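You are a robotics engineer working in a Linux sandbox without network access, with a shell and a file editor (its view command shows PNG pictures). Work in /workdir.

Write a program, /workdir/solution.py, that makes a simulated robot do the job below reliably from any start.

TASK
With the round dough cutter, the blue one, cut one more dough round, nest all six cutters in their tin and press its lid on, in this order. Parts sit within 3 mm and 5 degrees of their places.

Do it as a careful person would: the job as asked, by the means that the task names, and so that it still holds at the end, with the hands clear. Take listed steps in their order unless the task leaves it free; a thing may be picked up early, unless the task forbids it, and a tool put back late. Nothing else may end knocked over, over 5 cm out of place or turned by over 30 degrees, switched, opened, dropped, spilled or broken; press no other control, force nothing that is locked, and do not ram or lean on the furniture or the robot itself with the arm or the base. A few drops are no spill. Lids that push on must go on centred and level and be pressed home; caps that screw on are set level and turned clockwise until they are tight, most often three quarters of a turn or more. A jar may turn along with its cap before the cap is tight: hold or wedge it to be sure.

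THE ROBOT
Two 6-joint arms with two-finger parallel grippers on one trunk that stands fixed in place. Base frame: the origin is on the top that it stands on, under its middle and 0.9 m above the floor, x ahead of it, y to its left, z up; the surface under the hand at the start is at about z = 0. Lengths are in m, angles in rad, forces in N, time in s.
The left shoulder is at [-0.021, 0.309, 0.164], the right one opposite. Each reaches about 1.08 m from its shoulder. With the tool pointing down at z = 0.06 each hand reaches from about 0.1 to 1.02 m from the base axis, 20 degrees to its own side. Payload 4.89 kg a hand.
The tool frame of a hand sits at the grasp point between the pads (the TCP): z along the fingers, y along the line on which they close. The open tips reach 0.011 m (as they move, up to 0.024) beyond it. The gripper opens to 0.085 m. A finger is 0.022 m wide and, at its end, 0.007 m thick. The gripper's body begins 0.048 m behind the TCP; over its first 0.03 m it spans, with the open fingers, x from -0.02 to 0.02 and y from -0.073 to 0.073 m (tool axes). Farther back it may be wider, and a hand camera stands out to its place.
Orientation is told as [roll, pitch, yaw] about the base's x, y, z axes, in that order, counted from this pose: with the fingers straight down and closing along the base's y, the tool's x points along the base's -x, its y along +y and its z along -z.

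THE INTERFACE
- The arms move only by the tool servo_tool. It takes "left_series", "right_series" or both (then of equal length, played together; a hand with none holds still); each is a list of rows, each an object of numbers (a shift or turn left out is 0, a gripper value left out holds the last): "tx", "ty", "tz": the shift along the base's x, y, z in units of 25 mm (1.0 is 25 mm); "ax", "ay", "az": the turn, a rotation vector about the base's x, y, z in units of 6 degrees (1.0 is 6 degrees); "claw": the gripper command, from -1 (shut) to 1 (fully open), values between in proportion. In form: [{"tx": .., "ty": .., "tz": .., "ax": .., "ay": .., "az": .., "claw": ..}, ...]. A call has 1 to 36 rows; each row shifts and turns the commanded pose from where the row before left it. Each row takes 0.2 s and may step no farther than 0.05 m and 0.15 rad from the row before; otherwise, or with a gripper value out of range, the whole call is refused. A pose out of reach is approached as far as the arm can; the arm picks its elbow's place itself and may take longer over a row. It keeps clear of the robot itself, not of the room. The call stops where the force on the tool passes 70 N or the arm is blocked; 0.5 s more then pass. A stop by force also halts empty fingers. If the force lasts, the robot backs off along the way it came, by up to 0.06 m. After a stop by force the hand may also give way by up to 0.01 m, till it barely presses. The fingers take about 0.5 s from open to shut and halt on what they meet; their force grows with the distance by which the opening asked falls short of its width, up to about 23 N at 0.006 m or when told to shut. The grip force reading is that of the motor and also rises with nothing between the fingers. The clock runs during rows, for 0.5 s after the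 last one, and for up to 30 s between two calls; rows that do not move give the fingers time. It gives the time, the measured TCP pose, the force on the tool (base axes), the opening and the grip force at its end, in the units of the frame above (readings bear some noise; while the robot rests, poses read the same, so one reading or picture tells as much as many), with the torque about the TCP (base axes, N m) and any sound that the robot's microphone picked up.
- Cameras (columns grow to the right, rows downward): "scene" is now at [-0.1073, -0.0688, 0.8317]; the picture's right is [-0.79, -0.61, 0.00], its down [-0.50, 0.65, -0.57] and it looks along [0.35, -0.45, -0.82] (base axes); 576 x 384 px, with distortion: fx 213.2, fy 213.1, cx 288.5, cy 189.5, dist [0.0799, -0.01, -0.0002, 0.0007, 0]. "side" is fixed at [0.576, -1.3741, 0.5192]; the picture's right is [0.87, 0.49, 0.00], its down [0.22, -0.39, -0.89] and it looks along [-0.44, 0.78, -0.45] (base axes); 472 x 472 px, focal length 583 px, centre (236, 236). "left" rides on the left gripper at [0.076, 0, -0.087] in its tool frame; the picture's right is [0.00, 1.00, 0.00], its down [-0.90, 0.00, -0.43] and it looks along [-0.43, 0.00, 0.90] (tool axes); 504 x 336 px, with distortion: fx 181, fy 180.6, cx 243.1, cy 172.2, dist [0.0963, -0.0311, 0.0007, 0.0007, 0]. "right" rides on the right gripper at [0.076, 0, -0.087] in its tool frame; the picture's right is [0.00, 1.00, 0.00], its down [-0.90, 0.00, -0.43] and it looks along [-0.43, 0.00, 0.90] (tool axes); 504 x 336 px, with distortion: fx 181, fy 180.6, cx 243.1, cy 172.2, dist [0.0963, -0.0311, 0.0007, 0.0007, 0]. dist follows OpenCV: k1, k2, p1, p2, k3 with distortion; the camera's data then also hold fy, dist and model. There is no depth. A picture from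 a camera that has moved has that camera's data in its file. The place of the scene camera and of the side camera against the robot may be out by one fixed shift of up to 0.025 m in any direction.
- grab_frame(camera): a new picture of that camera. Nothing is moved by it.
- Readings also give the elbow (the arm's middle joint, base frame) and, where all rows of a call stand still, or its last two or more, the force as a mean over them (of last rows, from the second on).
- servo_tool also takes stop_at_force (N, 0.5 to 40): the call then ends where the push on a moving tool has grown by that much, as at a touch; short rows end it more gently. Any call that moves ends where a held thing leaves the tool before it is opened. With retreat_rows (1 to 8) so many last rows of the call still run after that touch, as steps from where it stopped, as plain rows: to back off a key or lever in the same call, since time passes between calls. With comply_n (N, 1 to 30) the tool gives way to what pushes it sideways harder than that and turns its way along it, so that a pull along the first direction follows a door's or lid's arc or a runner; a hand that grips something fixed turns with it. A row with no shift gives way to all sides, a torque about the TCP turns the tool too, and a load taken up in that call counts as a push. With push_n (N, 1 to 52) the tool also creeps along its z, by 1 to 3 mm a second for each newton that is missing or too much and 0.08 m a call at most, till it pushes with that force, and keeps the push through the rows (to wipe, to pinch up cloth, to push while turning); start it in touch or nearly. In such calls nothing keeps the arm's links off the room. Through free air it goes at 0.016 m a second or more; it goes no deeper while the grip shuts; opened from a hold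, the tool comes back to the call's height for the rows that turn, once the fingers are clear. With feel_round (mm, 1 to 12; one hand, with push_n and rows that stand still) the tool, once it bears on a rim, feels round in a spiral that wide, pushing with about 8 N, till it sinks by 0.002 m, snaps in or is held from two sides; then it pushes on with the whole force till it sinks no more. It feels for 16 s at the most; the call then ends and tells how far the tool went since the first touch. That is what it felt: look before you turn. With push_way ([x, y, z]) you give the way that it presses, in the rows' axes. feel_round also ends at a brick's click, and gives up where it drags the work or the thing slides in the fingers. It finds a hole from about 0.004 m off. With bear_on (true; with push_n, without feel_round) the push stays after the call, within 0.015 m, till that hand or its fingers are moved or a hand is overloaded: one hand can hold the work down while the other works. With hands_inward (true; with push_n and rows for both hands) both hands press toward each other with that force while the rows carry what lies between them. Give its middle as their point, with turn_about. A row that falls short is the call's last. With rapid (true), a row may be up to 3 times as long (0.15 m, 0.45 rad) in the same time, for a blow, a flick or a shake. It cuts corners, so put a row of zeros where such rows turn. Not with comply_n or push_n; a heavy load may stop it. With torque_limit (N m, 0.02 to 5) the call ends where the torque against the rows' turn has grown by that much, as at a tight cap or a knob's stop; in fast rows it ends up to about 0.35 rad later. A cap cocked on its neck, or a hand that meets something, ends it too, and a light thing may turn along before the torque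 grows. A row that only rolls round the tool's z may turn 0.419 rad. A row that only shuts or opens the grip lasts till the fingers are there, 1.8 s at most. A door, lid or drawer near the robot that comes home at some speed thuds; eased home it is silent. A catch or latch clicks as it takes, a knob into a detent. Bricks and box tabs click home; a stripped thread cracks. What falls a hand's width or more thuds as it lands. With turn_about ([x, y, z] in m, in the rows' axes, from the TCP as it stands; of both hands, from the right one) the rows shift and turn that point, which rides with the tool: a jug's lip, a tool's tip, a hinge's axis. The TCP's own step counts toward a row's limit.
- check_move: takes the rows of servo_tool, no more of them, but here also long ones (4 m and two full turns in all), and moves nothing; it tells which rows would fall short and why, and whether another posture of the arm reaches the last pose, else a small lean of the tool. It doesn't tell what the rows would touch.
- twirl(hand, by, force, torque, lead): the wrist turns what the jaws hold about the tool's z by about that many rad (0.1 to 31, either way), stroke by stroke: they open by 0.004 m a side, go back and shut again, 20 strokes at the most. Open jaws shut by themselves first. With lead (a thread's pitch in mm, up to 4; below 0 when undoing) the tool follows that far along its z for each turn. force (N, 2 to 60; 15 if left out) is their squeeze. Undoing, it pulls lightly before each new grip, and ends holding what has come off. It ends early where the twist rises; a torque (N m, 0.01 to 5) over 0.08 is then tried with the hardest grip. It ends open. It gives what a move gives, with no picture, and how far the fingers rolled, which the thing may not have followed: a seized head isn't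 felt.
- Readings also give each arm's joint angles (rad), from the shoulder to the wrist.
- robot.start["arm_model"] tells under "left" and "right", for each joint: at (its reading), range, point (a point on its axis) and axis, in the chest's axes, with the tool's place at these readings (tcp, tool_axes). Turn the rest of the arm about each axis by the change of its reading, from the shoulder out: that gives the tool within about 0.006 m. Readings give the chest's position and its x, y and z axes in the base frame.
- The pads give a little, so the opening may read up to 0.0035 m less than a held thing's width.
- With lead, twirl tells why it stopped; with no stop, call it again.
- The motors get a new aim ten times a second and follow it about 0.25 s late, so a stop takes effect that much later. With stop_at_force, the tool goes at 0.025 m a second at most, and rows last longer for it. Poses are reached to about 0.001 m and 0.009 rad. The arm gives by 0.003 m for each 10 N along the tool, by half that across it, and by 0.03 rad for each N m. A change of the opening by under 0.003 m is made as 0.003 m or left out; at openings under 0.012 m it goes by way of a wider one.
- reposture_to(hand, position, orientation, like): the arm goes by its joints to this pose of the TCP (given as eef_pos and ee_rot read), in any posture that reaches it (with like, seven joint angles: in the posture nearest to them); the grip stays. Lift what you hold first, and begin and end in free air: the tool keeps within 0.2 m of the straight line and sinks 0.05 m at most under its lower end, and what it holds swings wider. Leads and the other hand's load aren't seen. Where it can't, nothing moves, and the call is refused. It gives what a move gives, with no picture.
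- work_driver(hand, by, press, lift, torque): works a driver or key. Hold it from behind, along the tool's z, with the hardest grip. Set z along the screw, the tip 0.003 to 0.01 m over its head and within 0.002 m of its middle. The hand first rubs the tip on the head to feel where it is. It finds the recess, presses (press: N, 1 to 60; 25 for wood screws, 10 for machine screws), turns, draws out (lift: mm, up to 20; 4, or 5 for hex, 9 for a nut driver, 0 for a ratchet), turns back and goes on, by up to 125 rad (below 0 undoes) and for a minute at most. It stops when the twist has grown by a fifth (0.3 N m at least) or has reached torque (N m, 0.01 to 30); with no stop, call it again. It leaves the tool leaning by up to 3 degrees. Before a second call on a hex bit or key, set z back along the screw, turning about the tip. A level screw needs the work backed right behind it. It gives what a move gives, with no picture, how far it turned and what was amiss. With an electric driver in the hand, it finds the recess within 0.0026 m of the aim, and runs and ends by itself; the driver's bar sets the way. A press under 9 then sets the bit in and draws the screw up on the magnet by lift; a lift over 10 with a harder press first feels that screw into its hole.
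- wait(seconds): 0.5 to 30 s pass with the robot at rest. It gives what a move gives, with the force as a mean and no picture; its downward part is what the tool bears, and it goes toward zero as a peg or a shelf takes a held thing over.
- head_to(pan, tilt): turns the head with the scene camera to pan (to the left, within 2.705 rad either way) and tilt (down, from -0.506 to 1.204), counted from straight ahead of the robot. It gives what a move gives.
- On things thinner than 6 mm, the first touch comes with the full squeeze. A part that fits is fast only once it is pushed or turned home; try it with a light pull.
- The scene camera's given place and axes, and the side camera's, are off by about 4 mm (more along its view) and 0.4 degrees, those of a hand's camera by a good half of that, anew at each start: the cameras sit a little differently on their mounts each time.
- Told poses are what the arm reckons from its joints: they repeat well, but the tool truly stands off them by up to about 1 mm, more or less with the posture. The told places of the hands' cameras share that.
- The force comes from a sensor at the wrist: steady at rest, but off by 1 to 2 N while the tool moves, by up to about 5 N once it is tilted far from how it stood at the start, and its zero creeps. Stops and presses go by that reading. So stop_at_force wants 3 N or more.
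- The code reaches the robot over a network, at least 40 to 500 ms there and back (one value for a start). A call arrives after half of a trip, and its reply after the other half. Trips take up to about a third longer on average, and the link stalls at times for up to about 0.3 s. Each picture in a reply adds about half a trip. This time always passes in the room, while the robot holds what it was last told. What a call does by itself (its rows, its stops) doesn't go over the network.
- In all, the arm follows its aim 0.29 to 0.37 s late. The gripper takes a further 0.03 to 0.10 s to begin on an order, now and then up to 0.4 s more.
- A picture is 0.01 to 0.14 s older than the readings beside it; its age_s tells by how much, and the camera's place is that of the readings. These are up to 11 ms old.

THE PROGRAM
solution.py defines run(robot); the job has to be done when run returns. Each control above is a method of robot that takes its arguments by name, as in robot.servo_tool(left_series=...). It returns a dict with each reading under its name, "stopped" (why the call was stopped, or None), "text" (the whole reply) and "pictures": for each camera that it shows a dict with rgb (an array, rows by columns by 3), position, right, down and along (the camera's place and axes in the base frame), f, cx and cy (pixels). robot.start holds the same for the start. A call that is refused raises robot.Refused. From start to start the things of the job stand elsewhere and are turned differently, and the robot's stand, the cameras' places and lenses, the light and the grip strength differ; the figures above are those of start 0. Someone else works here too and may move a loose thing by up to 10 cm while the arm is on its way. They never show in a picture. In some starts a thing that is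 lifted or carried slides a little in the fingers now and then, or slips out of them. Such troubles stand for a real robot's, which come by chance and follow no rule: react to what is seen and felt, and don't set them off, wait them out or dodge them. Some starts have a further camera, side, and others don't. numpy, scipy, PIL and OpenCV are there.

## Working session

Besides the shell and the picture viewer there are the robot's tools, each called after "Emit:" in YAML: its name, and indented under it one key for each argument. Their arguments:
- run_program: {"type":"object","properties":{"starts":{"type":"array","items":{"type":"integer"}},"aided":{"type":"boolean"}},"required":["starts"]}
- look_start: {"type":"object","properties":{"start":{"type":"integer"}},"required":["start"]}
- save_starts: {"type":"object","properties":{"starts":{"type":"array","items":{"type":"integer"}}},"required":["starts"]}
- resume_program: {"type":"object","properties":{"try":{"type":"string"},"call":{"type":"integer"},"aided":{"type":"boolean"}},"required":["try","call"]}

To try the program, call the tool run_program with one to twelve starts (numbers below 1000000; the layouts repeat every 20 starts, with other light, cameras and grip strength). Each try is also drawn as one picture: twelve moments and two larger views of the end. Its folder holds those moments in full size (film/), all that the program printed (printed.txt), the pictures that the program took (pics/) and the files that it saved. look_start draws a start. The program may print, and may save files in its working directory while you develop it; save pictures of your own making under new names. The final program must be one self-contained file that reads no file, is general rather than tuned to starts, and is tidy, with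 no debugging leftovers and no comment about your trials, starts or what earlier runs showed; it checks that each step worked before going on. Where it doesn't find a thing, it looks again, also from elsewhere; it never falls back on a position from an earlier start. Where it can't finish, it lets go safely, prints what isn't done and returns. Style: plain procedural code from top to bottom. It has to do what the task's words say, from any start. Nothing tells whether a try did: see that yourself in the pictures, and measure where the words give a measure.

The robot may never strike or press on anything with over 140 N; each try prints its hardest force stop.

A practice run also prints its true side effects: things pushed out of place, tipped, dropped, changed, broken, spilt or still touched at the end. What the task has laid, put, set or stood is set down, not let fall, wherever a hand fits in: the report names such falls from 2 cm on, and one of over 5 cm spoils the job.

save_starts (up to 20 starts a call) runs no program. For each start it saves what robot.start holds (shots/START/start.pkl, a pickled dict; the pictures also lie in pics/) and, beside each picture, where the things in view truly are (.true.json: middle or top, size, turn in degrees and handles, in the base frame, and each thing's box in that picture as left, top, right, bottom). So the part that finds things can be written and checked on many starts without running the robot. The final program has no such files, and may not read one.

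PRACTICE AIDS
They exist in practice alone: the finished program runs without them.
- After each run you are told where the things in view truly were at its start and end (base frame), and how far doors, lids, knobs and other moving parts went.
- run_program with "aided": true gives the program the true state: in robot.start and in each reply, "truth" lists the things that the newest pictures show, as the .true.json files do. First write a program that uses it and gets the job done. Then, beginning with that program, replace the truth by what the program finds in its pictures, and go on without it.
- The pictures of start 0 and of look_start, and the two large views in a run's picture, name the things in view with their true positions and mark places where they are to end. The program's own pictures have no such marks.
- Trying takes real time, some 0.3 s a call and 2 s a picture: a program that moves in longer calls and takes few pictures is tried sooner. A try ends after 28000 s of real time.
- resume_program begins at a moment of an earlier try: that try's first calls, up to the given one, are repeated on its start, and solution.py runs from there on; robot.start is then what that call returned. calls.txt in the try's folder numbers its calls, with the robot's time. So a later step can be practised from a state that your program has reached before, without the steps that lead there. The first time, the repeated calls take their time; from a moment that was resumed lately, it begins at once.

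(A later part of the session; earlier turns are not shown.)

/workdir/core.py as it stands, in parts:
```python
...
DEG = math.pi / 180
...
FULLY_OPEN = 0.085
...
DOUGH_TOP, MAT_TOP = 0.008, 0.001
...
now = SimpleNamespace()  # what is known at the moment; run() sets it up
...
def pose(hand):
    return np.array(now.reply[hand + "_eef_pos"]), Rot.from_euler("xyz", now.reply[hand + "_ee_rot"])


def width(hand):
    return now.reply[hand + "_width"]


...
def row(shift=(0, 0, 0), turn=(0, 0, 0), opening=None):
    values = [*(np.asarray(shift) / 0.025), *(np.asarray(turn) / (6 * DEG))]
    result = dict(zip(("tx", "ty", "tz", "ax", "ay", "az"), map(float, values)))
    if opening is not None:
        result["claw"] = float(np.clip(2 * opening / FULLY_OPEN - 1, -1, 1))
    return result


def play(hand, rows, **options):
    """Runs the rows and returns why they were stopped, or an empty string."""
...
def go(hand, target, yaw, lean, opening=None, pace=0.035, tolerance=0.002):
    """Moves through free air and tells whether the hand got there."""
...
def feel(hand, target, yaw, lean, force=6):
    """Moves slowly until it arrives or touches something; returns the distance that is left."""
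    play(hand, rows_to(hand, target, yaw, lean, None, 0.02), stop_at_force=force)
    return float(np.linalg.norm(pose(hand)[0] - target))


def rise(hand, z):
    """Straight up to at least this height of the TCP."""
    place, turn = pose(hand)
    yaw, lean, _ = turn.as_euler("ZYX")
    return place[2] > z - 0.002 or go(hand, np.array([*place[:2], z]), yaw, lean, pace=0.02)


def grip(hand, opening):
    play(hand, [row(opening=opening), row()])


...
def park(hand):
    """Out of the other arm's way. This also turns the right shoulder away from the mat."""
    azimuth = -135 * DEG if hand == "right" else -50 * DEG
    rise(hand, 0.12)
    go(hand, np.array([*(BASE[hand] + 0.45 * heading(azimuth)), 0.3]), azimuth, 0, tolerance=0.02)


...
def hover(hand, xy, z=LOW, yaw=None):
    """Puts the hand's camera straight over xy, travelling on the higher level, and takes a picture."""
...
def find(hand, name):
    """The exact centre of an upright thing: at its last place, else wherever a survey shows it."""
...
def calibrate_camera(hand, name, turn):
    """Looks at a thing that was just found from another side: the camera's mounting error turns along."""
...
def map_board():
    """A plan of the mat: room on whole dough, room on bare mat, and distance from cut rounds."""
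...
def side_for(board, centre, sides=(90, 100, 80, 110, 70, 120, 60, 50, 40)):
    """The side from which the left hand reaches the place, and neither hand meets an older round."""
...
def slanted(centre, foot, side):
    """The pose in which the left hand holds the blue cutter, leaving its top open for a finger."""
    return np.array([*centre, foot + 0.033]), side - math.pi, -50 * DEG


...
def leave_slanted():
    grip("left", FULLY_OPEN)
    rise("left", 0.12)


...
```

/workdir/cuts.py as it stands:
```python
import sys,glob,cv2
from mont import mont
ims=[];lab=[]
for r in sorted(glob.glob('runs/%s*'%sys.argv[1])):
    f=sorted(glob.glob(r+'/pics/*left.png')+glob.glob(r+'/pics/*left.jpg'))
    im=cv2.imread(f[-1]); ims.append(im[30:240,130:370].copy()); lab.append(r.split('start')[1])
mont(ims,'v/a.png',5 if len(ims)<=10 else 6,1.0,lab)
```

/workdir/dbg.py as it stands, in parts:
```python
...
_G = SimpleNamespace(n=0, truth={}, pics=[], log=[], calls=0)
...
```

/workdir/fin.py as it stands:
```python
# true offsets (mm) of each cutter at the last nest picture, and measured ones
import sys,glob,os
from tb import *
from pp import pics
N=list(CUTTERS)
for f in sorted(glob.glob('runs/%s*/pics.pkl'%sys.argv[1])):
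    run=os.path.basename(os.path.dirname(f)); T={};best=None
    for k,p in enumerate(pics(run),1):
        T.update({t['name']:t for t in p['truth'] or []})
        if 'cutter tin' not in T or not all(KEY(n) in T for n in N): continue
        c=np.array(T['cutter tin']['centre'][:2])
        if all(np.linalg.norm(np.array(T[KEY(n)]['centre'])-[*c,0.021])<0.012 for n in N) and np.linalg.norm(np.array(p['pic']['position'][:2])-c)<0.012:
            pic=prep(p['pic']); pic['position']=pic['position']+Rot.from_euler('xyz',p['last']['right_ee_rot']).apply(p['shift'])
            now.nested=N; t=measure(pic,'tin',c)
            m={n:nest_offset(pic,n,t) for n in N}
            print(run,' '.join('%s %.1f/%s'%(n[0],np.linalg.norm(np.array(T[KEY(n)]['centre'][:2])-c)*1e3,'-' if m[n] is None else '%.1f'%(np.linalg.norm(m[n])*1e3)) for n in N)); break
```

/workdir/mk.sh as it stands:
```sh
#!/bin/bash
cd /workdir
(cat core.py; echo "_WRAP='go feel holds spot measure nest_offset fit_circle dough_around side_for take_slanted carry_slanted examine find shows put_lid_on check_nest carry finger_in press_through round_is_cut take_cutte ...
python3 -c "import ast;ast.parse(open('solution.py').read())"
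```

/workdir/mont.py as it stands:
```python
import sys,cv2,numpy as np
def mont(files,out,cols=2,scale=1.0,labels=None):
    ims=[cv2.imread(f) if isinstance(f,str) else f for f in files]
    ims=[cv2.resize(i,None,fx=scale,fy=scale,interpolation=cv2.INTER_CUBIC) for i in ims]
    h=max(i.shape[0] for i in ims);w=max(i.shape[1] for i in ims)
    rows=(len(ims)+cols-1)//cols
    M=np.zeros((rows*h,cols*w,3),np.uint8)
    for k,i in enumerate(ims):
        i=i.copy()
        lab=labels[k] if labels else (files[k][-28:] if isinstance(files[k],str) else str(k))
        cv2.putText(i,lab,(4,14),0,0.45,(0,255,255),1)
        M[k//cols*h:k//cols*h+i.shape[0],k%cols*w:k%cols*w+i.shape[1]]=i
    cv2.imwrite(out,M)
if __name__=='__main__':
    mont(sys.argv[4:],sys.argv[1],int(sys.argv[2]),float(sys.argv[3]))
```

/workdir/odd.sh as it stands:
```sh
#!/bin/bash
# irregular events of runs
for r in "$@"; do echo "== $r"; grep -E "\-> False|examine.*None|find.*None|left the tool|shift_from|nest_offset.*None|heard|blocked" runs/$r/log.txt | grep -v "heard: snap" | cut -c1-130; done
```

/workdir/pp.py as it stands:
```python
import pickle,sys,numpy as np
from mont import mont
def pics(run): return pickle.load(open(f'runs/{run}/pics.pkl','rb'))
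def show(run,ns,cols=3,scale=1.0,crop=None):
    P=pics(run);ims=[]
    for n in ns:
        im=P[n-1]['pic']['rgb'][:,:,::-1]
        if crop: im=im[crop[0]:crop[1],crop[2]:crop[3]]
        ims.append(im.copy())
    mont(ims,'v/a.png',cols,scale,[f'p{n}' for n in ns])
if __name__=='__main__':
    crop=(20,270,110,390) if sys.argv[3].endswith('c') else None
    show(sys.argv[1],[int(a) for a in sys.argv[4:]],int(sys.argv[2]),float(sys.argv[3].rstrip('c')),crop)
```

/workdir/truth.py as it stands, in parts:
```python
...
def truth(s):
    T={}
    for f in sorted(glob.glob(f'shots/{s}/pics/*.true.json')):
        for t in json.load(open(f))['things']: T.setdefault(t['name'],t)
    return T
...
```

Emit:
run_program:
  starts: [424,441,445,449,453,456,457,459]
  aided: true

```text
start 424: the program ran to its end; ended at 291 s after 212 calls; force stops 0; side effects: none; picture: runs/066_start424/film.png
truly, at the start (base frame, m): round dough cutter middle [0.216, -0.194, 0.018], turned 94.0 degrees; dough sheet middle [0.389, -0.266, 0.004]; cutter tin middle [0.185, -0.669, 0.022], turned -91.0 degrees; giant dough cutter middle [-0.028, -0.695, 0.017], turned 175.0 degrees; wide dough cutter middle [0.162, -0.815, 0.017], turned -90.0 degrees; large dough cutter middle [0.275, -0.875, 0.017], turned -33.0 degrees; small dough cutter middle [0.3, -0.771, 0.017], turned -51.0 degrees; tiny dough cutter middle [0.335, -0.691, 0.017], turned 141.0 degrees; cutter tin lid middle [0.012, -0.942, 0.019], turned 80.0 degrees; rolling pin middle [0.43, 0.19, 0.028], turned 2.0 degrees; serving plate middle [0.45, -0.83, 0.01], turned -90.0 degrees; mug middle [0.51, -0.985, 0.048], turned -150.0 degrees; silicone baking mat middle [0.45, -0.25, 0.0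], its own corners [[0.199, 0.1, 0.0], [0.199, -0.6, 0.0], [0.702, -0.6, 0.0], [0.702, 0.1, 0.0]], 99% lying open; kitchen scale middle [0.32, -1.07, 0.009], turned -90.0 degrees; kitchen scale tare button middle [0.234, -1.125, 0.019], slid to -0.0 (shut 0.0, open 0.002); measuring jug middle [0.64, -0.815, 0.073], turned -120.0 degrees
truly, at the end (base frame, m): round dough cutter middle [0.184, -0.672, 0.021], turned 34.0 degrees; dough sheet middle [0.39, -0.265, 0.005]; cutter tin middle [0.184, -0.672, 0.022], turned -91.0 degrees; giant dough cutter middle [0.184, -0.673, 0.021], turned -141.0 degrees; wide dough cutter middle [0.183, -0.673, 0.021], turned -80.0 degrees; large dough cutter middle [0.184, -0.673, 0.021], turned -31.0 degrees; small dough cutter middle [0.184, -0.672, 0.021], turned -58.0 degrees; tiny dough cutter middle [0.185, -0.673, 0.021], turned 124.0 degrees; cutter tin lid middle [0.184, -0.672, 0.053], turned 111.0 degrees; rolling pin middle [0.43, 0.19, 0.028], turned 2.0 degrees; serving plate middle [0.45, -0.83, 0.01], turned -90.0 degrees; dough round middle [0.284, -0.363, 0.005]; dough scrap middle [0.253, -0.344, 0.004]; dough round middle [0.274, -0.303, 0.006]; artificial mandarin plant middle [0.569, -0.517, 0.119], turned -40.0 degrees
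truly, parts that move: kitchen scale tare button slides from 0 (shut) to 2 (open) mm: -0 at the start, -0 to -0 on the way, -0 at the end; pan cupboard door turns from 0 (shut) to 108 (open) degrees: 0 at the start, 0 to 0 on the way, 0 at the end
Done: a round is cut, the six cutters are nested and the lid is on.

start 441: the program ran to its end; ended at 299 s after 189 calls; force stops 0; side effects: none; picture: runs/066_start441/film.png
truly, at the start (base frame, m): round dough cutter middle [0.301, -0.232, 0.025], turned -94.0 degrees; dough sheet middle [0.389, -0.266, 0.004]; cutter tin middle [0.182, -0.681, 0.022], turned -94.0 degrees; giant dough cutter middle [0.025, -0.779, 0.017], turned 158.0 degrees; wide dough cutter middle [0.162, -0.815, 0.017], turned -90.0 degrees; large dough cutter middle [0.277, -0.885, 0.017], turned -29.0 degrees; small dough cutter middle [0.298, -0.722, 0.017], turned -145.0 degrees; tiny dough cutter middle [0.348, -0.653, 0.017], turned 91.0 degrees; cutter tin lid middle [0.055, -0.974, 0.019], turned 114.0 degrees; silicone baking mat middle [0.45, -0.25, 0.0], its own corners [[0.199, 0.1, 0.0], [0.198, -0.6, 0.0], [0.701, -0.6, 0.0], [0.702, 0.1, 0.0]], 99% lying open; rolling pin middle [0.43, 0.19, 0.028], turned 2.0 degrees; serving plate middle [0.45, -0.83, 0.01], turned -90.0 degrees; mug middle [0.51, -0.985, 0.048], turned -150.0 degrees; kitchen scale middle [0.32, -1.07, 0.009], turned -90.0 degrees; measuring jug middle [0.64, -0.815, 0.073], turned -120.0 degrees; oil dish middle [0.79, 0.04, 0.023], turned -90.0 degrees
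truly, at the end (base frame, m): round dough cutter middle [0.182, -0.682, 0.021], turned -171.0 degrees; dough sheet middle [0.393, -0.266, 0.005]; cutter tin middle [0.182, -0.683, 0.022], turned -94.0 degrees; giant dough cutter middle [0.182, -0.684, 0.021], turned -171.0 degrees; wide dough cutter middle [0.182, -0.682, 0.021], turned -79.0 degrees; large dough cutter middle [0.182, -0.683, 0.021], turned -28.0 degrees; small dough cutter middle [0.182, -0.682, 0.021], turned -158.0 degrees; tiny dough cutter middle [0.182, -0.683, 0.021], turned 65.0 degrees; cutter tin lid middle [0.182, -0.683, 0.053], turned 140.0 degrees; rolling pin middle [0.43, 0.19, 0.028], turned 2.0 degrees; serving plate middle [0.45, -0.83, 0.01], turned -90.0 degrees; dough round middle [0.285, -0.363, 0.005]; dough scrap middle [0.255, -0.344, 0.004]; dough round middle [0.276, -0.303, 0.006]; artificial mandarin plant middle [0.568, -0.518, 0.119], turned -40.0 degrees
truly, parts that move: kitchen scale tare button slides from 0 (shut) to 2 (open) mm: -0 at the start, -0 to -0 on the way, -0 at the end; pan cupboard door turns from 0 (shut) to 108 (open) degrees: 0 at the start, 0 to 0 on the way, 0 at the end
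Done: a round is cut, the six cutters are nested and the lid is on.

start 445: the program ran to its end; ended at 257 s after 182 calls; force stops 0; side effects: none; picture: runs/066_start445/film.png
truly, at the start (base frame, m): round dough cutter middle [0.309, -0.228, 0.025], turned -88.0 degrees; dough sheet middle [0.389, -0.266, 0.004]; cutter tin middle [0.188, -0.675, 0.022], turned -90.0 degrees; giant dough cutter middle [0.023, -0.631, 0.017], turned 42.0 degrees; wide dough cutter middle [0.162, -0.815, 0.017], turned -90.0 degrees; large dough cutter middle [0.281, -0.879, 0.017], turned -28.0 degrees; small dough cutter middle [0.296, -0.767, 0.017], turned -60.0 degrees; tiny dough cutter middle [0.307, -0.691, 0.017], turned -80.0 degrees; cutter tin lid middle [0.079, -0.982, 0.019], turned 176.0 degrees; silicone baking mat middle [0.45, -0.25, 0.0], its own corners [[0.199, 0.1, 0.0], [0.199, -0.6, 0.0], [0.702, -0.6, 0.0], [0.702, 0.1, 0.0]], 99% lying open; artificial mandarin plant middle [0.569, -0.517, 0.119], turned -40.0 degrees; dough round middle [0.284, -0.364, 0.005]; rolling pin middle [0.43, 0.19, 0.028], turned 2.0 degrees; dough scrap middle [0.252, -0.345, 0.004]; dough round middle [0.274, -0.304, 0.006]; serving plate middle [0.45, -0.83, 0.01], turned -90.0 degrees
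truly, at the end (base frame, m): round dough cutter middle [0.188, -0.676, 0.021], turned -154.0 degrees; dough sheet middle [0.401, -0.262, 0.005]; cutter tin middle [0.188, -0.677, 0.022], turned -90.0 degrees; giant dough cutter middle [0.187, -0.678, 0.021], turned 78.0 degrees; wide dough cutter middle [0.188, -0.677, 0.021], turned -77.0 degrees; large dough cutter middle [0.188, -0.677, 0.021], turned -27.0 degrees; small dough cutter middle [0.189, -0.677, 0.021], turned -68.0 degrees; tiny dough cutter middle [0.189, -0.677, 0.021], turned -96.0 degrees; cutter tin lid middle [0.188, -0.677, 0.053], turned -159.0 degrees; rolling pin middle [0.43, 0.19, 0.028], turned 2.0 degrees; serving plate middle [0.45, -0.83, 0.01], turned -90.0 degrees; dough round middle [0.292, -0.356, 0.005]; dough scrap middle [0.262, -0.336, 0.004]; dough round middle [0.284, -0.295, 0.005]; artificial mandarin plant middle [0.569, -0.517, 0.119], turned -40.0 degrees
truly, parts that move: kitchen scale tare button slides from 0 (shut) to 2 (open) mm: -0 at the start, -0 to -0 on the way, -0 at the end
Done: a round is cut, the six cutters are nested and the lid is on.

start 449: the program ran to its end; ended at 321 s after 205 calls; force stops 0; side effects: none; picture: runs/066_start449/film.png
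truly, at the start (base frame, m): round dough cutter middle [0.302, -0.282, 0.025], turned -83.0 degrees; dough sheet middle [0.389, -0.316, 0.004]; cutter tin middle [0.195, -0.728, 0.022], turned -86.0 degrees; giant dough cutter middle [0.019, -0.676, 0.017], turned -68.0 degrees; wide dough cutter middle [0.166, -0.878, 0.017], turned -89.0 degrees; large dough cutter middle [0.285, -0.962, 0.017], turned -12.0 degrees; small dough cutter middle [0.282, -0.842, 0.017], turned 6.0 degrees; tiny dough cutter middle [0.298, -0.68, 0.017], turned -103.0 degrees; cutter tin lid middle [0.08, -1.066, 0.019], turned 95.0 degrees; rolling pin middle [0.43, 0.14, 0.028], turned 2.0 degrees; serving plate middle [0.45, -0.88, 0.01], turned -90.0 degrees; mug middle [0.51, -1.035, 0.048], turned -150.0 degrees; kitchen scale middle [0.32, -1.12, 0.009], turned -90.0 degrees; measuring jug middle [0.64, -0.865, 0.073], turned -120.0 degrees; kettle lid middle [0.715, -1.067, 0.215], turned to -0.0 degrees (shut 0.0, open 82.0); silicone baking mat middle [0.45, -0.3, 0.0], its own corners [[0.199, 0.05, 0.0], [0.198, -0.65, 0.0], [0.701, -0.65, 0.0], [0.702, 0.05, 0.0]], 99% lying open
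truly, at the end (base frame, m): round dough cutter middle [0.194, -0.731, 0.021], turned -152.0 degrees; dough sheet middle [0.4, -0.313, 0.005]; cutter tin middle [0.194, -0.73, 0.022], turned -86.0 degrees; giant dough cutter middle [0.195, -0.731, 0.021], turned -37.0 degrees; wide dough cutter middle [0.196, -0.73, 0.021], turned -70.0 degrees; large dough cutter middle [0.194, -0.73, 0.021], turned -13.0 degrees; small dough cutter middle [0.194, -0.731, 0.021], turned 2.0 degrees; tiny dough cutter middle [0.194, -0.731, 0.021], turned -121.0 degrees; cutter tin lid middle [0.194, -0.73, 0.053], turned 118.0 degrees; rolling pin middle [0.43, 0.14, 0.028], turned 2.0 degrees; serving plate middle [0.45, -0.88, 0.01], turned -90.0 degrees; dough round middle [0.291, -0.408, 0.005]; dough scrap middle [0.261, -0.388, 0.004]; artificial mandarin plant middle [0.568, -0.568, 0.119], turned -40.0 degrees; dough round middle [0.283, -0.347, 0.006]
truly, parts that move: kettle lid turns from 0 (shut) to 82 (open) degrees: -0 at the start, -0 to -0 on the way, -0 at the end; kitchen scale tare button slides from 0 (shut) to 2 (open) mm: -0 at the start, -0 to -0 on the way, -0 at the end
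Done: a round is cut, the six cutters are nested and the lid is on.

start 453: the program ran to its end; ended at 343 s after 212 calls; force stops 0; side effects: none; picture: runs/066_start453/film.png
truly, at the start (base frame, m): round dough cutter middle [0.302, -0.132, 0.025], turned -83.0 degrees; dough sheet middle [0.389, -0.166, 0.004]; cutter tin middle [0.19, -0.589, 0.022], turned -92.0 degrees; giant dough cutter middle [0.016, -0.633, 0.017], turned 125.0 degrees; wide dough cutter middle [0.162, -0.715, 0.017], turned -90.0 degrees; large dough cutter middle [0.277, -0.749, 0.017], turned -20.0 degrees; small dough cutter middle [0.353, -0.586, 0.017], turned 76.0 degrees; tiny dough cutter middle [0.163, -0.858, 0.017], turned -52.0 degrees; cutter tin lid middle [0.008, -0.914, 0.019], turned 177.0 degrees; silicone baking mat middle [0.45, -0.15, 0.0], its own corners [[0.199, 0.2, 0.0], [0.199, -0.5, 0.0], [0.702, -0.5, 0.0], [0.702, 0.2, 0.0]], 99% lying open; kitchen scale middle [0.32, -0.97, 0.009], turned -90.0 degrees; mug middle [0.51, -0.885, 0.048], turned -150.0 degrees; kitchen scale tare button middle [0.234, -1.025, 0.019], slid to -0.0 (shut 0.0, open 0.002); dough round middle [0.274, -0.204, 0.006]; serving plate middle [0.45, -0.73, 0.01], turned -90.0 degrees; sponge middle [0.515, -1.02, 0.016]
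truly, at the end (base frame, m): round dough cutter middle [0.19, -0.59, 0.021], turned -59.0 degrees; dough sheet middle [0.395, -0.168, 0.005]; cutter tin middle [0.19, -0.591, 0.022], turned -92.0 degrees; giant dough cutter middle [0.191, -0.591, 0.021], turned 174.0 degrees; wide dough cutter middle [0.19, -0.591, 0.021], turned -72.0 degrees; large dough cutter middle [0.19, -0.591, 0.021], turned 74.0 degrees; small dough cutter middle [0.19, -0.59, 0.021], turned 143.0 degrees; tiny dough cutter middle [0.19, -0.591, 0.021], turned 51.0 degrees; cutter tin lid middle [0.19, -0.591, 0.053], turned -49.0 degrees; serving plate middle [0.45, -0.73, 0.01], turned -90.0 degrees; rolling pin middle [0.43, 0.29, 0.028], turned 2.0 degrees; silicone baking mat middle [0.453, -0.152, 0.0], its own corners [[0.205, 0.193, 0.0], [0.198, -0.498, 0.0], [0.702, -0.5, 0.0], [0.701, 0.197, 0.0]], 99% lying open; dough round middle [0.286, -0.263, 0.005]; dough scrap middle [0.256, -0.244, 0.004]; dough round middle [0.278, -0.203, 0.006]; kitchen scale middle [0.32, -0.97, 0.009], turned -90.0 degrees
truly, parts that move: kitchen scale tare button slides from 0 (shut) to 2 (open) mm: -0 at the start, -0 to -0 on the way, -0 at the end; pan cupboard door turns from 0 (shut) to 108 (open) degrees: 0 at the start, 0 to 0 on the way, 0 at the end
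A thing slipped out of the right hand.
Done: a round is cut, the six cutters are nested and the lid is on.

start 456: the program ran to its end; ended at 320 s after 207 calls; force stops 0; side effects: none; picture: runs/066_start456/film.png
truly, at the start (base frame, m): round dough cutter middle [0.306, -0.23, 0.025], turned -87.0 degrees; dough sheet middle [0.389, -0.266, 0.004]; cutter tin middle [0.188, -0.675, 0.022], turned -90.0 degrees; giant dough cutter middle [0.021, -0.757, 0.017], turned 53.0 degrees; wide dough cutter middle [0.162, -0.815, 0.017], turned -90.0 degrees; large dough cutter middle [0.28, -0.897, 0.017], turned 176.0 degrees; small dough cutter middle [0.278, -0.745, 0.017], turned -80.0 degrees; tiny dough cutter middle [0.291, -0.649, 0.017], turned 127.0 degrees; cutter tin lid middle [0.091, -0.983, 0.019], turned -65.0 degrees; serving plate middle [0.45, -0.83, 0.01], turned -90.0 degrees; mug middle [0.51, -0.985, 0.048], turned -150.0 degrees; kitchen scale middle [0.32, -1.07, 0.009], turned -90.0 degrees; rolling pin middle [0.43, 0.19, 0.028], turned 2.0 degrees; silicone baking mat middle [0.45, -0.25, 0.0], its own corners [[0.199, 0.1, 0.0], [0.199, -0.6, 0.0], [0.702, -0.6, 0.0], [0.702, 0.1, 0.0]], 99% lying open; kitchen scale tare button middle [0.234, -1.125, 0.019], slid to -0.0 (shut 0.0, open 0.002); measuring jug middle [0.64, -0.815, 0.073], turned -120.0 degrees
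truly, at the end (base frame, m): round dough cutter middle [0.189, -0.677, 0.021], turned -163.0 degrees; dough sheet middle [0.407, -0.262, 0.005]; cutter tin middle [0.189, -0.677, 0.022], turned -90.0 degrees; giant dough cutter middle [0.189, -0.677, 0.021], turned 86.0 degrees; wide dough cutter middle [0.189, -0.678, 0.021], turned -79.0 degrees; large dough cutter middle [0.189, -0.678, 0.021], turned 178.0 degrees; small dough cutter middle [0.188, -0.678, 0.021], turned -57.0 degrees; tiny dough cutter middle [0.189, -0.678, 0.021], turned 109.0 degrees; cutter tin lid middle [0.189, -0.677, 0.053], turned -41.0 degrees; rolling pin middle [0.43, 0.19, 0.028], turned 2.0 degrees; serving plate middle [0.45, -0.83, 0.01], turned -90.0 degrees; dough round middle [0.296, -0.354, 0.005]; dough scrap middle [0.266, -0.333, 0.004]; dough round middle [0.289, -0.293, 0.006]; artificial mandarin plant middle [0.569, -0.517, 0.119], turned -40.0 degrees
truly, parts that move: kitchen scale tare button slides from 0 (shut) to 2 (open) mm: -0 at the start, -0 to -0 on the way, -0 at the end
Done: a round is cut, the six cutters are nested and the lid is on.

start 457: the program ran to its end; ended at 269 s after 180 calls; force stops 0; side effects: none; picture: runs/066_start457/film.png
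truly, at the start (base frame, m): round dough cutter middle [0.302, -0.232, 0.025], turned -83.0 degrees; dough sheet middle [0.389, -0.266, 0.004]; cutter tin middle [0.184, -0.673, 0.022], turned -91.0 degrees; giant dough cutter middle [0.018, -0.776, 0.017], turned -68.0 degrees; wide dough cutter middle [0.175, -0.851, 0.017], turned -72.0 degrees; large dough cutter middle [0.289, -0.921, 0.017], turned 1.0 degrees; small dough cutter middle [0.294, -0.79, 0.017], turned -68.0 degrees; tiny dough cutter middle [0.308, -0.636, 0.017], turned 122.0 degrees; cutter tin lid middle [0.104, -1.014, 0.019], turned -174.0 degrees; serving plate middle [0.45, -0.83, 0.01], turned -90.0 degrees; mug middle [0.51, -0.985, 0.048], turned -150.0 degrees; rolling pin middle [0.43, 0.19, 0.028], turned 2.0 degrees; kitchen scale middle [0.32, -1.07, 0.009], turned -90.0 degrees; silicone baking mat middle [0.45, -0.25, 0.0], its own corners [[0.199, 0.1, 0.0], [0.198, -0.6, 0.0], [0.701, -0.6, 0.0], [0.702, 0.1, 0.0]], 99% lying open; kitchen scale tare button middle [0.234, -1.125, 0.019], slid to -0.0 (shut 0.0, open 0.002); measuring jug middle [0.64, -0.815, 0.073], turned -120.0 degrees
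truly, at the end (base frame, m): round dough cutter middle [0.183, -0.674, 0.021], turned -163.0 degrees; dough sheet middle [0.389, -0.266, 0.005]; cutter tin middle [0.184, -0.674, 0.022], turned -91.0 degrees; giant dough cutter middle [0.183, -0.675, 0.021], turned -35.0 degrees; wide dough cutter middle [0.184, -0.675, 0.021], turned -58.0 degrees; large dough cutter middle [0.184, -0.674, 0.021], turned 3.0 degrees; small dough cutter middle [0.185, -0.674, 0.021], turned -80.0 degrees; tiny dough cutter middle [0.183, -0.674, 0.021], turned 99.0 degrees; cutter tin lid middle [0.184, -0.674, 0.053], turned -152.0 degrees; rolling pin middle [0.43, 0.19, 0.028], turned 2.0 degrees; serving plate middle [0.45, -0.83, 0.01], turned -90.0 degrees; dough round middle [0.284, -0.364, 0.005]; dough scrap middle [0.252, -0.345, 0.004]; dough round middle [0.274, -0.304, 0.006]; artificial mandarin plant middle [0.568, -0.518, 0.119], turned -40.0 degrees
truly, parts that move: kitchen scale tare button slides from 0 (shut) to 2 (open) mm: -0 at the start, -0 to -0 on the way, -0 at the end
Done: a round is cut, the six cutters are nested and the lid is on.

start 459: the program ran to its end; ended at 256 s after 182 calls; force stops 0; side effects: none; picture: runs/066_start459/film.png
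truly, at the start (base frame, m): round dough cutter middle [0.302, -0.232, 0.025], turned -83.0 degrees; dough sheet middle [0.389, -0.266, 0.004]; cutter tin middle [0.188, -0.675, 0.022], turned -90.0 degrees; giant dough cutter middle [-0.017, -0.832, 0.017], turned -4.0 degrees; wide dough cutter middle [0.166, -0.813, 0.017], turned -92.0 degrees; large dough cutter middle [0.275, -0.91, 0.017], turned 178.0 degrees; small dough cutter middle [0.284, -0.739, 0.017], turned -59.0 degrees; tiny dough cutter middle [0.333, -0.637, 0.017], turned -141.0 degrees; cutter tin lid middle [0.108, -0.992, 0.019], turned -72.0 degrees; rolling pin middle [0.43, 0.19, 0.028], turned 2.0 degrees; serving plate middle [0.45, -0.83, 0.01], turned -90.0 degrees; mug middle [0.51, -0.985, 0.048], turned -150.0 degrees; silicone baking mat middle [0.45, -0.25, 0.0], its own corners [[0.199, 0.1, 0.0], [0.198, -0.6, 0.0], [0.701, -0.6, 0.0], [0.702, 0.1, 0.0]], 99% lying open; kitchen scale middle [0.32, -1.07, 0.009], turned -90.0 degrees; measuring jug middle [0.64, -0.815, 0.073], turned -120.0 degrees; kitchen scale tare button middle [0.234, -1.125, 0.019], slid to -0.0 (shut 0.0, open 0.002)
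truly, at the end (base frame, m): round dough cutter middle [0.188, -0.677, 0.021], turned -160.0 degrees; dough sheet middle [0.393, -0.266, 0.005]; cutter tin middle [0.187, -0.677, 0.022], turned -90.0 degrees; giant dough cutter middle [0.187, -0.677, 0.021], turned 33.0 degrees; wide dough cutter middle [0.187, -0.677, 0.021], turned -79.0 degrees; large dough cutter middle [0.187, -0.677, 0.021], turned -178.0 degrees; small dough cutter middle [0.187, -0.677, 0.021], turned -38.0 degrees; tiny dough cutter middle [0.187, -0.678, 0.021], turned -166.0 degrees; cutter tin lid middle [0.187, -0.677, 0.053], turned -50.0 degrees; rolling pin middle [0.43, 0.19, 0.028], turned 2.0 degrees; serving plate middle [0.45, -0.83, 0.01], turned -90.0 degrees; dough round middle [0.285, -0.363, 0.005]; dough scrap middle [0.255, -0.344, 0.004]; dough round middle [0.276, -0.302, 0.006]; artificial mandarin plant middle [0.568, -0.518, 0.119], turned -40.0 degrees
truly, parts that move: kitchen scale tare button slides from 0 (shut) to 2 (open) mm: -0 at the start, -0 to -0 on the way, -0 at the end; pan cupboard door turns from 0 (shut) to 108 (open) degrees: 0 at the start, 0 to 0 on the way, 0 at the end
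Done: a round is cut, the six cutters are nested and the lid is on.
```

```bash
cd /workdir; cp core.py core_v4.py; ./odd.sh $(cd runs; ls -d 066*) | grep -v -E "go left|shift_from" | cut -c1-115; python3 fin.py 066; python3 cuts.py 066; cat > creep.py <<'E'
import sys,glob,os
from pp import pics
for f in sorted(glob.glob('runs/%s*/pics.pkl'%sys.argv[1])):
    run=os.path.basename(os.path.dirname(f)); last=None; out=[]
    for k,p in enumerate(pics(run)[:16],1):
        T={t['name']:t for t in p['truth']}; c=T.get('dough sheet',{}).get('centre')
        if c and c[:2]!=last: out.append('p%d c%d %s'%(k,p['call'],c[:2])); last=c[:2]
    L=open(f[:-8]+'log.txt').read().split('\n')
    print(run,out,[l.split(' ',3)[3][:42] for l in L if 'finger_in' in l or 'round_is_cut' in l])
E
python3 creep.py 066
```

```text
== 066_start424
== 066_start441
== 066_start445
== 066_start449
== 066_start453
[201 c122 p36] STOP stopped in row 8 (right hand): the held thing left the tool; the commanded pose is now the meas
[207 c123 p36] holds right 0.0320 -> False w 0.0
[207 c123 p36] carry 0.0320 -> False 
[209 c124 p36] put_in_tin tiny [0.1635, -0.8588] 0 -> False 
[213 c128 p38] nest_offset tiny [0.1898, -0.5897] -> None 
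[214 c130 p39] examine right tiny [0.1925, -0.5925] -> None 
== 066_start456
== 066_start457
== 066_start459
066_start424 g 1.0/0.5 w 1.0/1.3 t 1.4/0.8 s 1.0/0.4 r 0.0/0.1 l 0.0/0.4
066_start441 g 1.4/0.8 w 0.0/0.6 t 1.0/0.5 s 1.0/0.7 r 0.0/0.5 l 0.0/0.4
066_start445 g 0.0/0.9 w 0.0/0.1 t 1.0/0.5 s 1.0/0.4 r 1.0/0.3 l 0.0/0.1
066_start449 g 1.0/1.2 w 1.0/1.4 t 1.4/1.2 s 2.2/1.5 r 1.4/0.8 l 0.0/0.1
066_start453 g 1.0/1.1 w 1.0/0.3 t 1.0/0.7 s 1.4/0.5 r 1.4/0.4 l 1.0/0.8
066_start456 g 0.0/0.2 w 1.0/0.8 t 1.0/0.9 s 1.4/0.6 r 0.0/0.2 l 1.0/0.6
066_start457 g 1.4/1.4 w 0.0/0.9 t 1.0/0.0 s 1.0/0.8 r 1.0/0.6 l 0.0/0.8
066_start459 g 0.0/0.8 w 0.0/0.4 t 1.0/0.6 s 1.0/0.2 r 1.0/0.5 l 0.0/0.7
066_start424 ['p1 c4 [0.389, -0.266]', 'p12 c52 [0.39, -0.265]'] ['finger_in [0.322, -0.174] 1.5708 -> True ', 'round_is_cut [0.322, -0.174] -> True ']
066_start441 ['p1 c4 [0.389, -0.266]', 'p9 c34 [0.393, -0.266]'] ['finger_in [0.374, -0.184] 1.5708 -> True ', 'round_is_cut [0.374, -0.184] -> True ']
066_start445 ['p1 c4 [0.389, -0.266]', 'p9 c34 [0.401, -0.262]'] ['finger_in [0.386, -0.186] 1.5708 -> True ', 'round_is_cut [0.386, -0.186] -> True ']
066_start449 ['p1 c3 [0.389, -0.316]', 'p9 c33 [0.4, -0.313]'] ['finger_in [0.372, -0.23] 1.5708 -> True ', 'round_is_cut [0.372, -0.23] -> True ']
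066_start453 ['p1 c4 [0.389, -0.166]', 'p9 c35 [0.395, -0.168]'] ['finger_in [0.378, -0.078] 1.5708 -> True ', 'round_is_cut [0.378, -0.078] -> True ']
066_start456 ['p1 c4 [0.389, -0.266]', 'p9 c34 [0.407, -0.262]'] ['finger_in [0.384, -0.182] 1.5708 -> True ', 'round_is_cut [0.384, -0.182] -> True ']
066_start457 ['p1 c4 [0.389, -0.266]'] ['finger_in [0.374, -0.176] 1.5708 -> True ', 'round_is_cut [0.374, -0.176] -> True ']
066_start459 ['p1 c4 [0.389, -0.266]', 'p9 c34 [0.393, -0.266]'] ['finger_in [0.376, -0.178] 1.5708 -> True ', 'round_is_cut [0.376, -0.178] -> True ']
```

View /workdir/v/a.png

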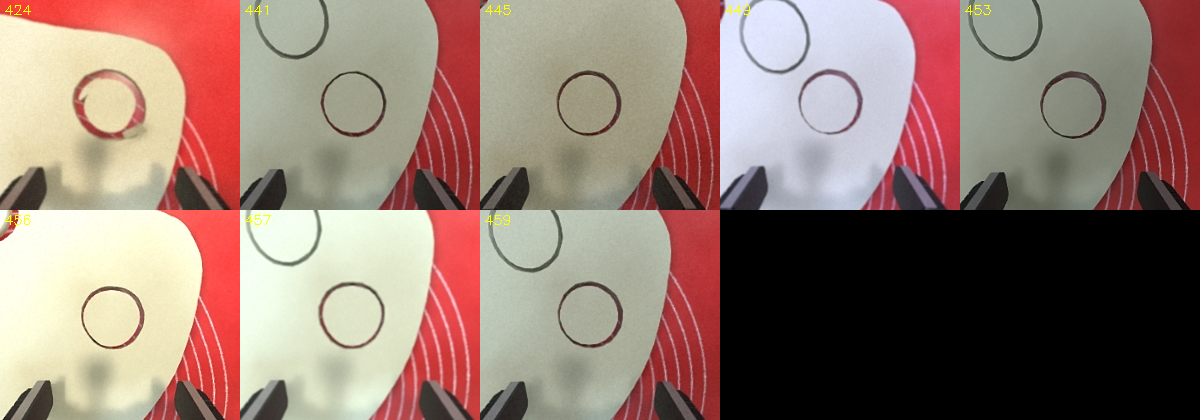

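```bash
cd /workdir; cat > probe.py <<'E'
_out=[]
def _S():
    r=now.robot.grab_frame(camera='left'); T={t['name']:t for t in r['truth']}
    return T.get('dough sheet',{}),T.get('round dough cutter',{})
def _take(centre,foot,side,step):
    rise("left", 0.12)
    go("left", *slanted(centre, 0.09, side), FULLY_OPEN)
    go("left", *slanted(centre, foot + 0.05, side))
    s0,k0=_S()
    feel("left", *slanted(centre, foot-step*0.6, side))
    if step: play("left", [row((0, 0, step))] + [row((0, 0, step), opening=0)] * 5)
    else: grip('left',0)
    rise('left',0.06)
    s,k=_S(); p=pose('left')[0]
    _out.append('v%.1f: creep %.0f grip h%.0f xy%.0f w%.0f t%s'%(step*1e3,1e3*np.linalg.norm(np.array(s['centre'][:2])-s0['centre'][:2]),1e3*(p[2]-k['foot_top_z'][0]),1e3*np.linalg.norm(p[:2]-k['centre'][:2]),width('left')*1e3,k.get('tilt')))
    return p[2]-k['foot_top_z'][0]-0.033
def _probe(robot):
    now.robot, now.reply, now.camera_shift = robot, robot.start, {'left': np.zeros(3), 'right': np.zeros(3)}
    now.places, now.nested, now.landing_errors, now.doubts = {}, [], [], []
    park('right'); board=map_board()
    c=find('left','round'); calibrate_camera('left','round',-90*DEG); c=now.places['round']
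    sh=np.array(_G.truth['dough sheet']['centre'][:2])
    spots=[sh+d for d in ((-0.01,0.085),(0.0,0.01),(0.065,0.05),(0.07,-0.03))]
    try:
        for step,nxt in zip((0.001,0.001,0.0015,0.0015),spots):
            side=side_for(board,c); dz=_take(c,DOUGH_TOP,side,step)
            go('left',*slanted(nxt,0.027,side),pace=0.025); go('left',*slanted(nxt,DOUGH_TOP+0.002+dz,side),pace=0.01)
            now.places['round']=nxt; leave_slanted(); c=find('left','round')
    finally:
        print(' | '.join(_out))
        cv2.imwrite('my.png',hover('left',sh,0.16)['rgb'][20:260,110:390,::-1])
_run=_probe
E
./mk.sh probe.py
```

```text
(no output)
```

Emit:
run_program:
  starts: [441,453,457,445]
  aided: true

```text
start 441: the program ran to its end; ended at 120 s after 81 calls; force stops 0; side effects: none; picture: runs/067_start441/film.png
truly, at the start (base frame, m): round dough cutter middle [0.301, -0.232, 0.025], turned -94.0 degrees; dough sheet middle [0.389, -0.266, 0.004]; cutter tin middle [0.182, -0.681, 0.022], turned -94.0 degrees; giant dough cutter middle [0.025, -0.779, 0.017], turned 158.0 degrees; wide dough cutter middle [0.162, -0.815, 0.017], turned -90.0 degrees; large dough cutter middle [0.277, -0.885, 0.017], turned -29.0 degrees; small dough cutter middle [0.298, -0.722, 0.017], turned -145.0 degrees; tiny dough cutter middle [0.348, -0.653, 0.017], turned 91.0 degrees; cutter tin lid middle [0.055, -0.974, 0.019], turned 114.0 degrees; silicone baking mat middle [0.45, -0.25, 0.0], its own corners [[0.199, 0.1, 0.0], [0.198, -0.6, 0.0], [0.701, -0.6, 0.0], [0.702, 0.1, 0.0]], 99% lying open; rolling pin middle [0.43, 0.19, 0.028], turned 2.0 degrees; serving plate middle [0.45, -0.83, 0.01], turned -90.0 degrees; mug middle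 [0.51, -0.985, 0.048], turned -150.0 degrees; kitchen scale middle [0.32, -1.07, 0.009], turned -90.0 degrees; measuring jug middle [0.64, -0.815, 0.073], turned -120.0 degrees; oil dish middle [0.79, 0.04, 0.023], turned -90.0 degrees
truly, at the end (base frame, m): round dough cutter middle [0.46, -0.295, 0.025], turned -93.0 degrees; dough sheet middle [0.389, -0.266, 0.005]; cutter tin middle [0.182, -0.681, 0.022], turned -94.0 degrees; giant dough cutter middle [0.025, -0.779, 0.017], turned 158.0 degrees; wide dough cutter middle [0.162, -0.815, 0.017], turned -90.0 degrees; large dough cutter middle [0.277, -0.885, 0.017], turned -29.0 degrees; small dough cutter middle [0.298, -0.722, 0.017], turned -145.0 degrees; tiny dough cutter middle [0.348, -0.653, 0.017], turned 91.0 degrees; cutter tin lid middle [0.055, -0.974, 0.019], turned 114.0 degrees; silicone baking mat middle [0.45, -0.25, 0.0], its own corners [[0.199, 0.1, 0.0], [0.198, -0.6, 0.0], [0.701, -0.6, 0.0], [0.702, 0.1, 0.0]], 99% lying open; dough round middle [0.274, -0.304, 0.006]; dough round middle [0.284, -0.364, 0.005]; dough scrap middle [0.252, -0.345, 0.004]; artificial mandarin plant middle [0.568, -0.518, 0.119], turned -40.0 degrees
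v1.0: creep 0 grip h34 xy1 w60 t0 | v1.0: creep 0 grip h35 xy0 w60 t0 | v1.5: creep 0 grip h35 xy1 w60 t0 | v1.5: creep 0 grip h34 xy0 w60 t0

start 453: the program ran to its end; ended at 113 s after 81 calls; force stops 0; side effects: none; picture: runs/067_start453/film.png
truly, at the start (base frame, m): round dough cutter middle [0.302, -0.132, 0.025], turned -83.0 degrees; dough sheet middle [0.389, -0.166, 0.004]; cutter tin middle [0.19, -0.589, 0.022], turned -92.0 degrees; giant dough cutter middle [0.016, -0.633, 0.017], turned 125.0 degrees; wide dough cutter middle [0.162, -0.715, 0.017], turned -90.0 degrees; large dough cutter middle [0.277, -0.749, 0.017], turned -20.0 degrees; small dough cutter middle [0.353, -0.586, 0.017], turned 76.0 degrees; tiny dough cutter middle [0.163, -0.858, 0.017], turned -52.0 degrees; cutter tin lid middle [0.008, -0.914, 0.019], turned 177.0 degrees; silicone baking mat middle [0.45, -0.15, 0.0], its own corners [[0.199, 0.2, 0.0], [0.199, -0.5, 0.0], [0.702, -0.5, 0.0], [0.702, 0.2, 0.0]], 99% lying open; kitchen scale middle [0.32, -0.97, 0.009], turned -90.0 degrees; mug middle [0.51, -0.885, 0.048], turned -150.0 degrees; kitchen scale tare button middle [0.234, -1.025, 0.019], slid to -0.0 (shut 0.0, open 0.002); dough round middle [0.274, -0.204, 0.006]; serving plate middle [0.45, -0.73, 0.01], turned -90.0 degrees; sponge middle [0.515, -1.02, 0.016]
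truly, at the end (base frame, m): round dough cutter middle [0.459, -0.197, 0.025], turned -83.0 degrees; dough sheet middle [0.389, -0.166, 0.005]; cutter tin middle [0.19, -0.589, 0.022], turned -92.0 degrees; giant dough cutter middle [0.016, -0.633, 0.017], turned 125.0 degrees; wide dough cutter middle [0.162, -0.715, 0.017], turned -90.0 degrees; large dough cutter middle [0.277, -0.749, 0.017], turned -20.0 degrees; small dough cutter middle [0.353, -0.586, 0.017], turned 76.0 degrees; tiny dough cutter middle [0.163, -0.858, 0.017], turned -52.0 degrees; cutter tin lid middle [0.008, -0.914, 0.019], turned 177.0 degrees; silicone baking mat middle [0.45, -0.15, 0.0], its own corners [[0.199, 0.2, 0.0], [0.199, -0.5, 0.0], [0.702, -0.5, 0.0], [0.702, 0.2, 0.0]], 99% lying open; dough round middle [0.274, -0.204, 0.006]; dough round middle [0.284, -0.264, 0.005]; dough scrap middle [0.252, -0.245, 0.004]; artificial mandarin plant middle [0.569, -0.417, 0.119], turned -40.0 degrees
truly, parts that move: kitchen scale tare button slides from 0 (shut) to 2 (open) mm: -0 at the start, -0 to -0 on the way, -0 at the end
v1.0: creep 0 grip h34 xy1 w60 t0 | v1.0: creep 0 grip h32 xy2 w60 t0 | v1.5: creep 0 grip h33 xy1 w60 t0 | v1.5: creep 0 grip h34 xy1 w60 t0

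start 457: the program ran to its end; ended at 114 s after 82 calls; force stops 0; side effects: none; picture: runs/067_start457/film.png
truly, at the start (base frame, m): round dough cutter middle [0.302, -0.232, 0.025], turned -83.0 degrees; dough sheet middle [0.389, -0.266, 0.004]; cutter tin middle [0.184, -0.673, 0.022], turned -91.0 degrees; giant dough cutter middle [0.018, -0.776, 0.017], turned -68.0 degrees; wide dough cutter middle [0.175, -0.851, 0.017], turned -72.0 degrees; large dough cutter middle [0.289, -0.921, 0.017], turned 1.0 degrees; small dough cutter middle [0.294, -0.79, 0.017], turned -68.0 degrees; tiny dough cutter middle [0.308, -0.636, 0.017], turned 122.0 degrees; cutter tin lid middle [0.104, -1.014, 0.019], turned -174.0 degrees; serving plate middle [0.45, -0.83, 0.01], turned -90.0 degrees; mug middle [0.51, -0.985, 0.048], turned -150.0 degrees; rolling pin middle [0.43, 0.19, 0.028], turned 2.0 degrees; kitchen scale middle [0.32, -1.07, 0.009], turned -90.0 degrees; silicone baking mat middle [0.45, -0.25, 0.0], its own corners [[0.199, 0.1, 0.0], [0.198, -0.6, 0.0], [0.701, -0.6, 0.0], [0.702, 0.1, 0.0]], 99% lying open; kitchen scale tare button middle [0.234, -1.125, 0.019], slid to -0.0 (shut 0.0, open 0.002); measuring jug middle [0.64, -0.815, 0.073], turned -120.0 degrees
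truly, at the end (base frame, m): round dough cutter middle [0.459, -0.297, 0.025], turned -82.0 degrees; dough sheet middle [0.389, -0.266, 0.005]; cutter tin middle [0.184, -0.673, 0.022], turned -91.0 degrees; giant dough cutter middle [0.018, -0.776, 0.017], turned -68.0 degrees; wide dough cutter middle [0.175, -0.851, 0.017], turned -72.0 degrees; large dough cutter middle [0.289, -0.921, 0.017], turned 1.0 degrees; small dough cutter middle [0.294, -0.79, 0.017], turned -68.0 degrees; tiny dough cutter middle [0.308, -0.636, 0.017], turned 122.0 degrees; cutter tin lid middle [0.104, -1.014, 0.019], turned -174.0 degrees; silicone baking mat middle [0.45, -0.25, 0.0], its own corners [[0.199, 0.1, 0.0], [0.198, -0.6, 0.0], [0.701, -0.6, 0.0], [0.702, 0.1, 0.0]], 99% lying open; dough round middle [0.274, -0.304, 0.006]; dough round middle [0.284, -0.364, 0.005]; dough scrap middle [0.252, -0.345, 0.004]; artificial mandarin plant middle [0.568, -0.518, 0.119], turned -40.0 degrees
truly, parts that move: kitchen scale tare button slides from 0 (shut) to 2 (open) mm: -0 at the start, -0 to -0 on the way, -0 at the end
v1.0: creep 0 grip h34 xy2 w60 t1 | v1.0: creep 0 grip h35 xy2 w60 t1 | v1.5: creep 0 grip h34 xy1 w60 t0 | v1.5: creep 0 grip h35 xy1 w60 t0

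start 445: the program ran to its end; ended at 107 s after 81 calls; force stops 0; side effects: none; picture: runs/067_start445/film.png
truly, at the start (base frame, m): round dough cutter middle [0.309, -0.228, 0.025], turned -88.0 degrees; dough sheet middle [0.389, -0.266, 0.004]; cutter tin middle [0.188, -0.675, 0.022], turned -90.0 degrees; giant dough cutter middle [0.023, -0.631, 0.017], turned 42.0 degrees; wide dough cutter middle [0.162, -0.815, 0.017], turned -90.0 degrees; large dough cutter middle [0.281, -0.879, 0.017], turned -28.0 degrees; small dough cutter middle [0.296, -0.767, 0.017], turned -60.0 degrees; tiny dough cutter middle [0.307, -0.691, 0.017], turned -80.0 degrees; cutter tin lid middle [0.079, -0.982, 0.019], turned 176.0 degrees; silicone baking mat middle [0.45, -0.25, 0.0], its own corners [[0.199, 0.1, 0.0], [0.199, -0.6, 0.0], [0.702, -0.6, 0.0], [0.702, 0.1, 0.0]], 99% lying open; artificial mandarin plant middle [0.569, -0.517, 0.119], turned -40.0 degrees; dough round middle [0.284, -0.364, 0.005]; rolling pin middle [0.43, 0.19, 0.028], turned 2.0 degrees; dough scrap middle [0.252, -0.345, 0.004]; dough round middle [0.274, -0.304, 0.006]; serving plate middle [0.45, -0.83, 0.01], turned -90.0 degrees
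truly, at the end (base frame, m): round dough cutter middle [0.459, -0.296, 0.025], turned -86.0 degrees; dough sheet middle [0.389, -0.266, 0.005]; cutter tin middle [0.188, -0.675, 0.022], turned -90.0 degrees; giant dough cutter middle [0.023, -0.631, 0.017], turned 42.0 degrees; wide dough cutter middle [0.162, -0.815, 0.017], turned -90.0 degrees; large dough cutter middle [0.281, -0.879, 0.017], turned -28.0 degrees; small dough cutter middle [0.296, -0.767, 0.017], turned -60.0 degrees; tiny dough cutter middle [0.307, -0.691, 0.017], turned -80.0 degrees; cutter tin lid middle [0.079, -0.982, 0.019], turned 176.0 degrees; silicone baking mat middle [0.45, -0.25, 0.0], its own corners [[0.199, 0.1, 0.0], [0.199, -0.6, 0.0], [0.702, -0.6, 0.0], [0.701, 0.1, 0.0]], 99% lying open; dough round middle [0.274, -0.304, 0.006]; dough round middle [0.284, -0.364, 0.005]; dough scrap middle [0.252, -0.345, 0.004]; artificial mandarin plant middle [0.569, -0.517, 0.119], turned -40.0 degrees
v1.0: creep 0 grip h35 xy1 w60 t0 | v1.0: creep 0 grip h34 xy2 w60 t0 | v1.5: creep 0 grip h34 xy1 w60 t0 | v1.5: creep 0 grip h34 xy0 w60 t1
```

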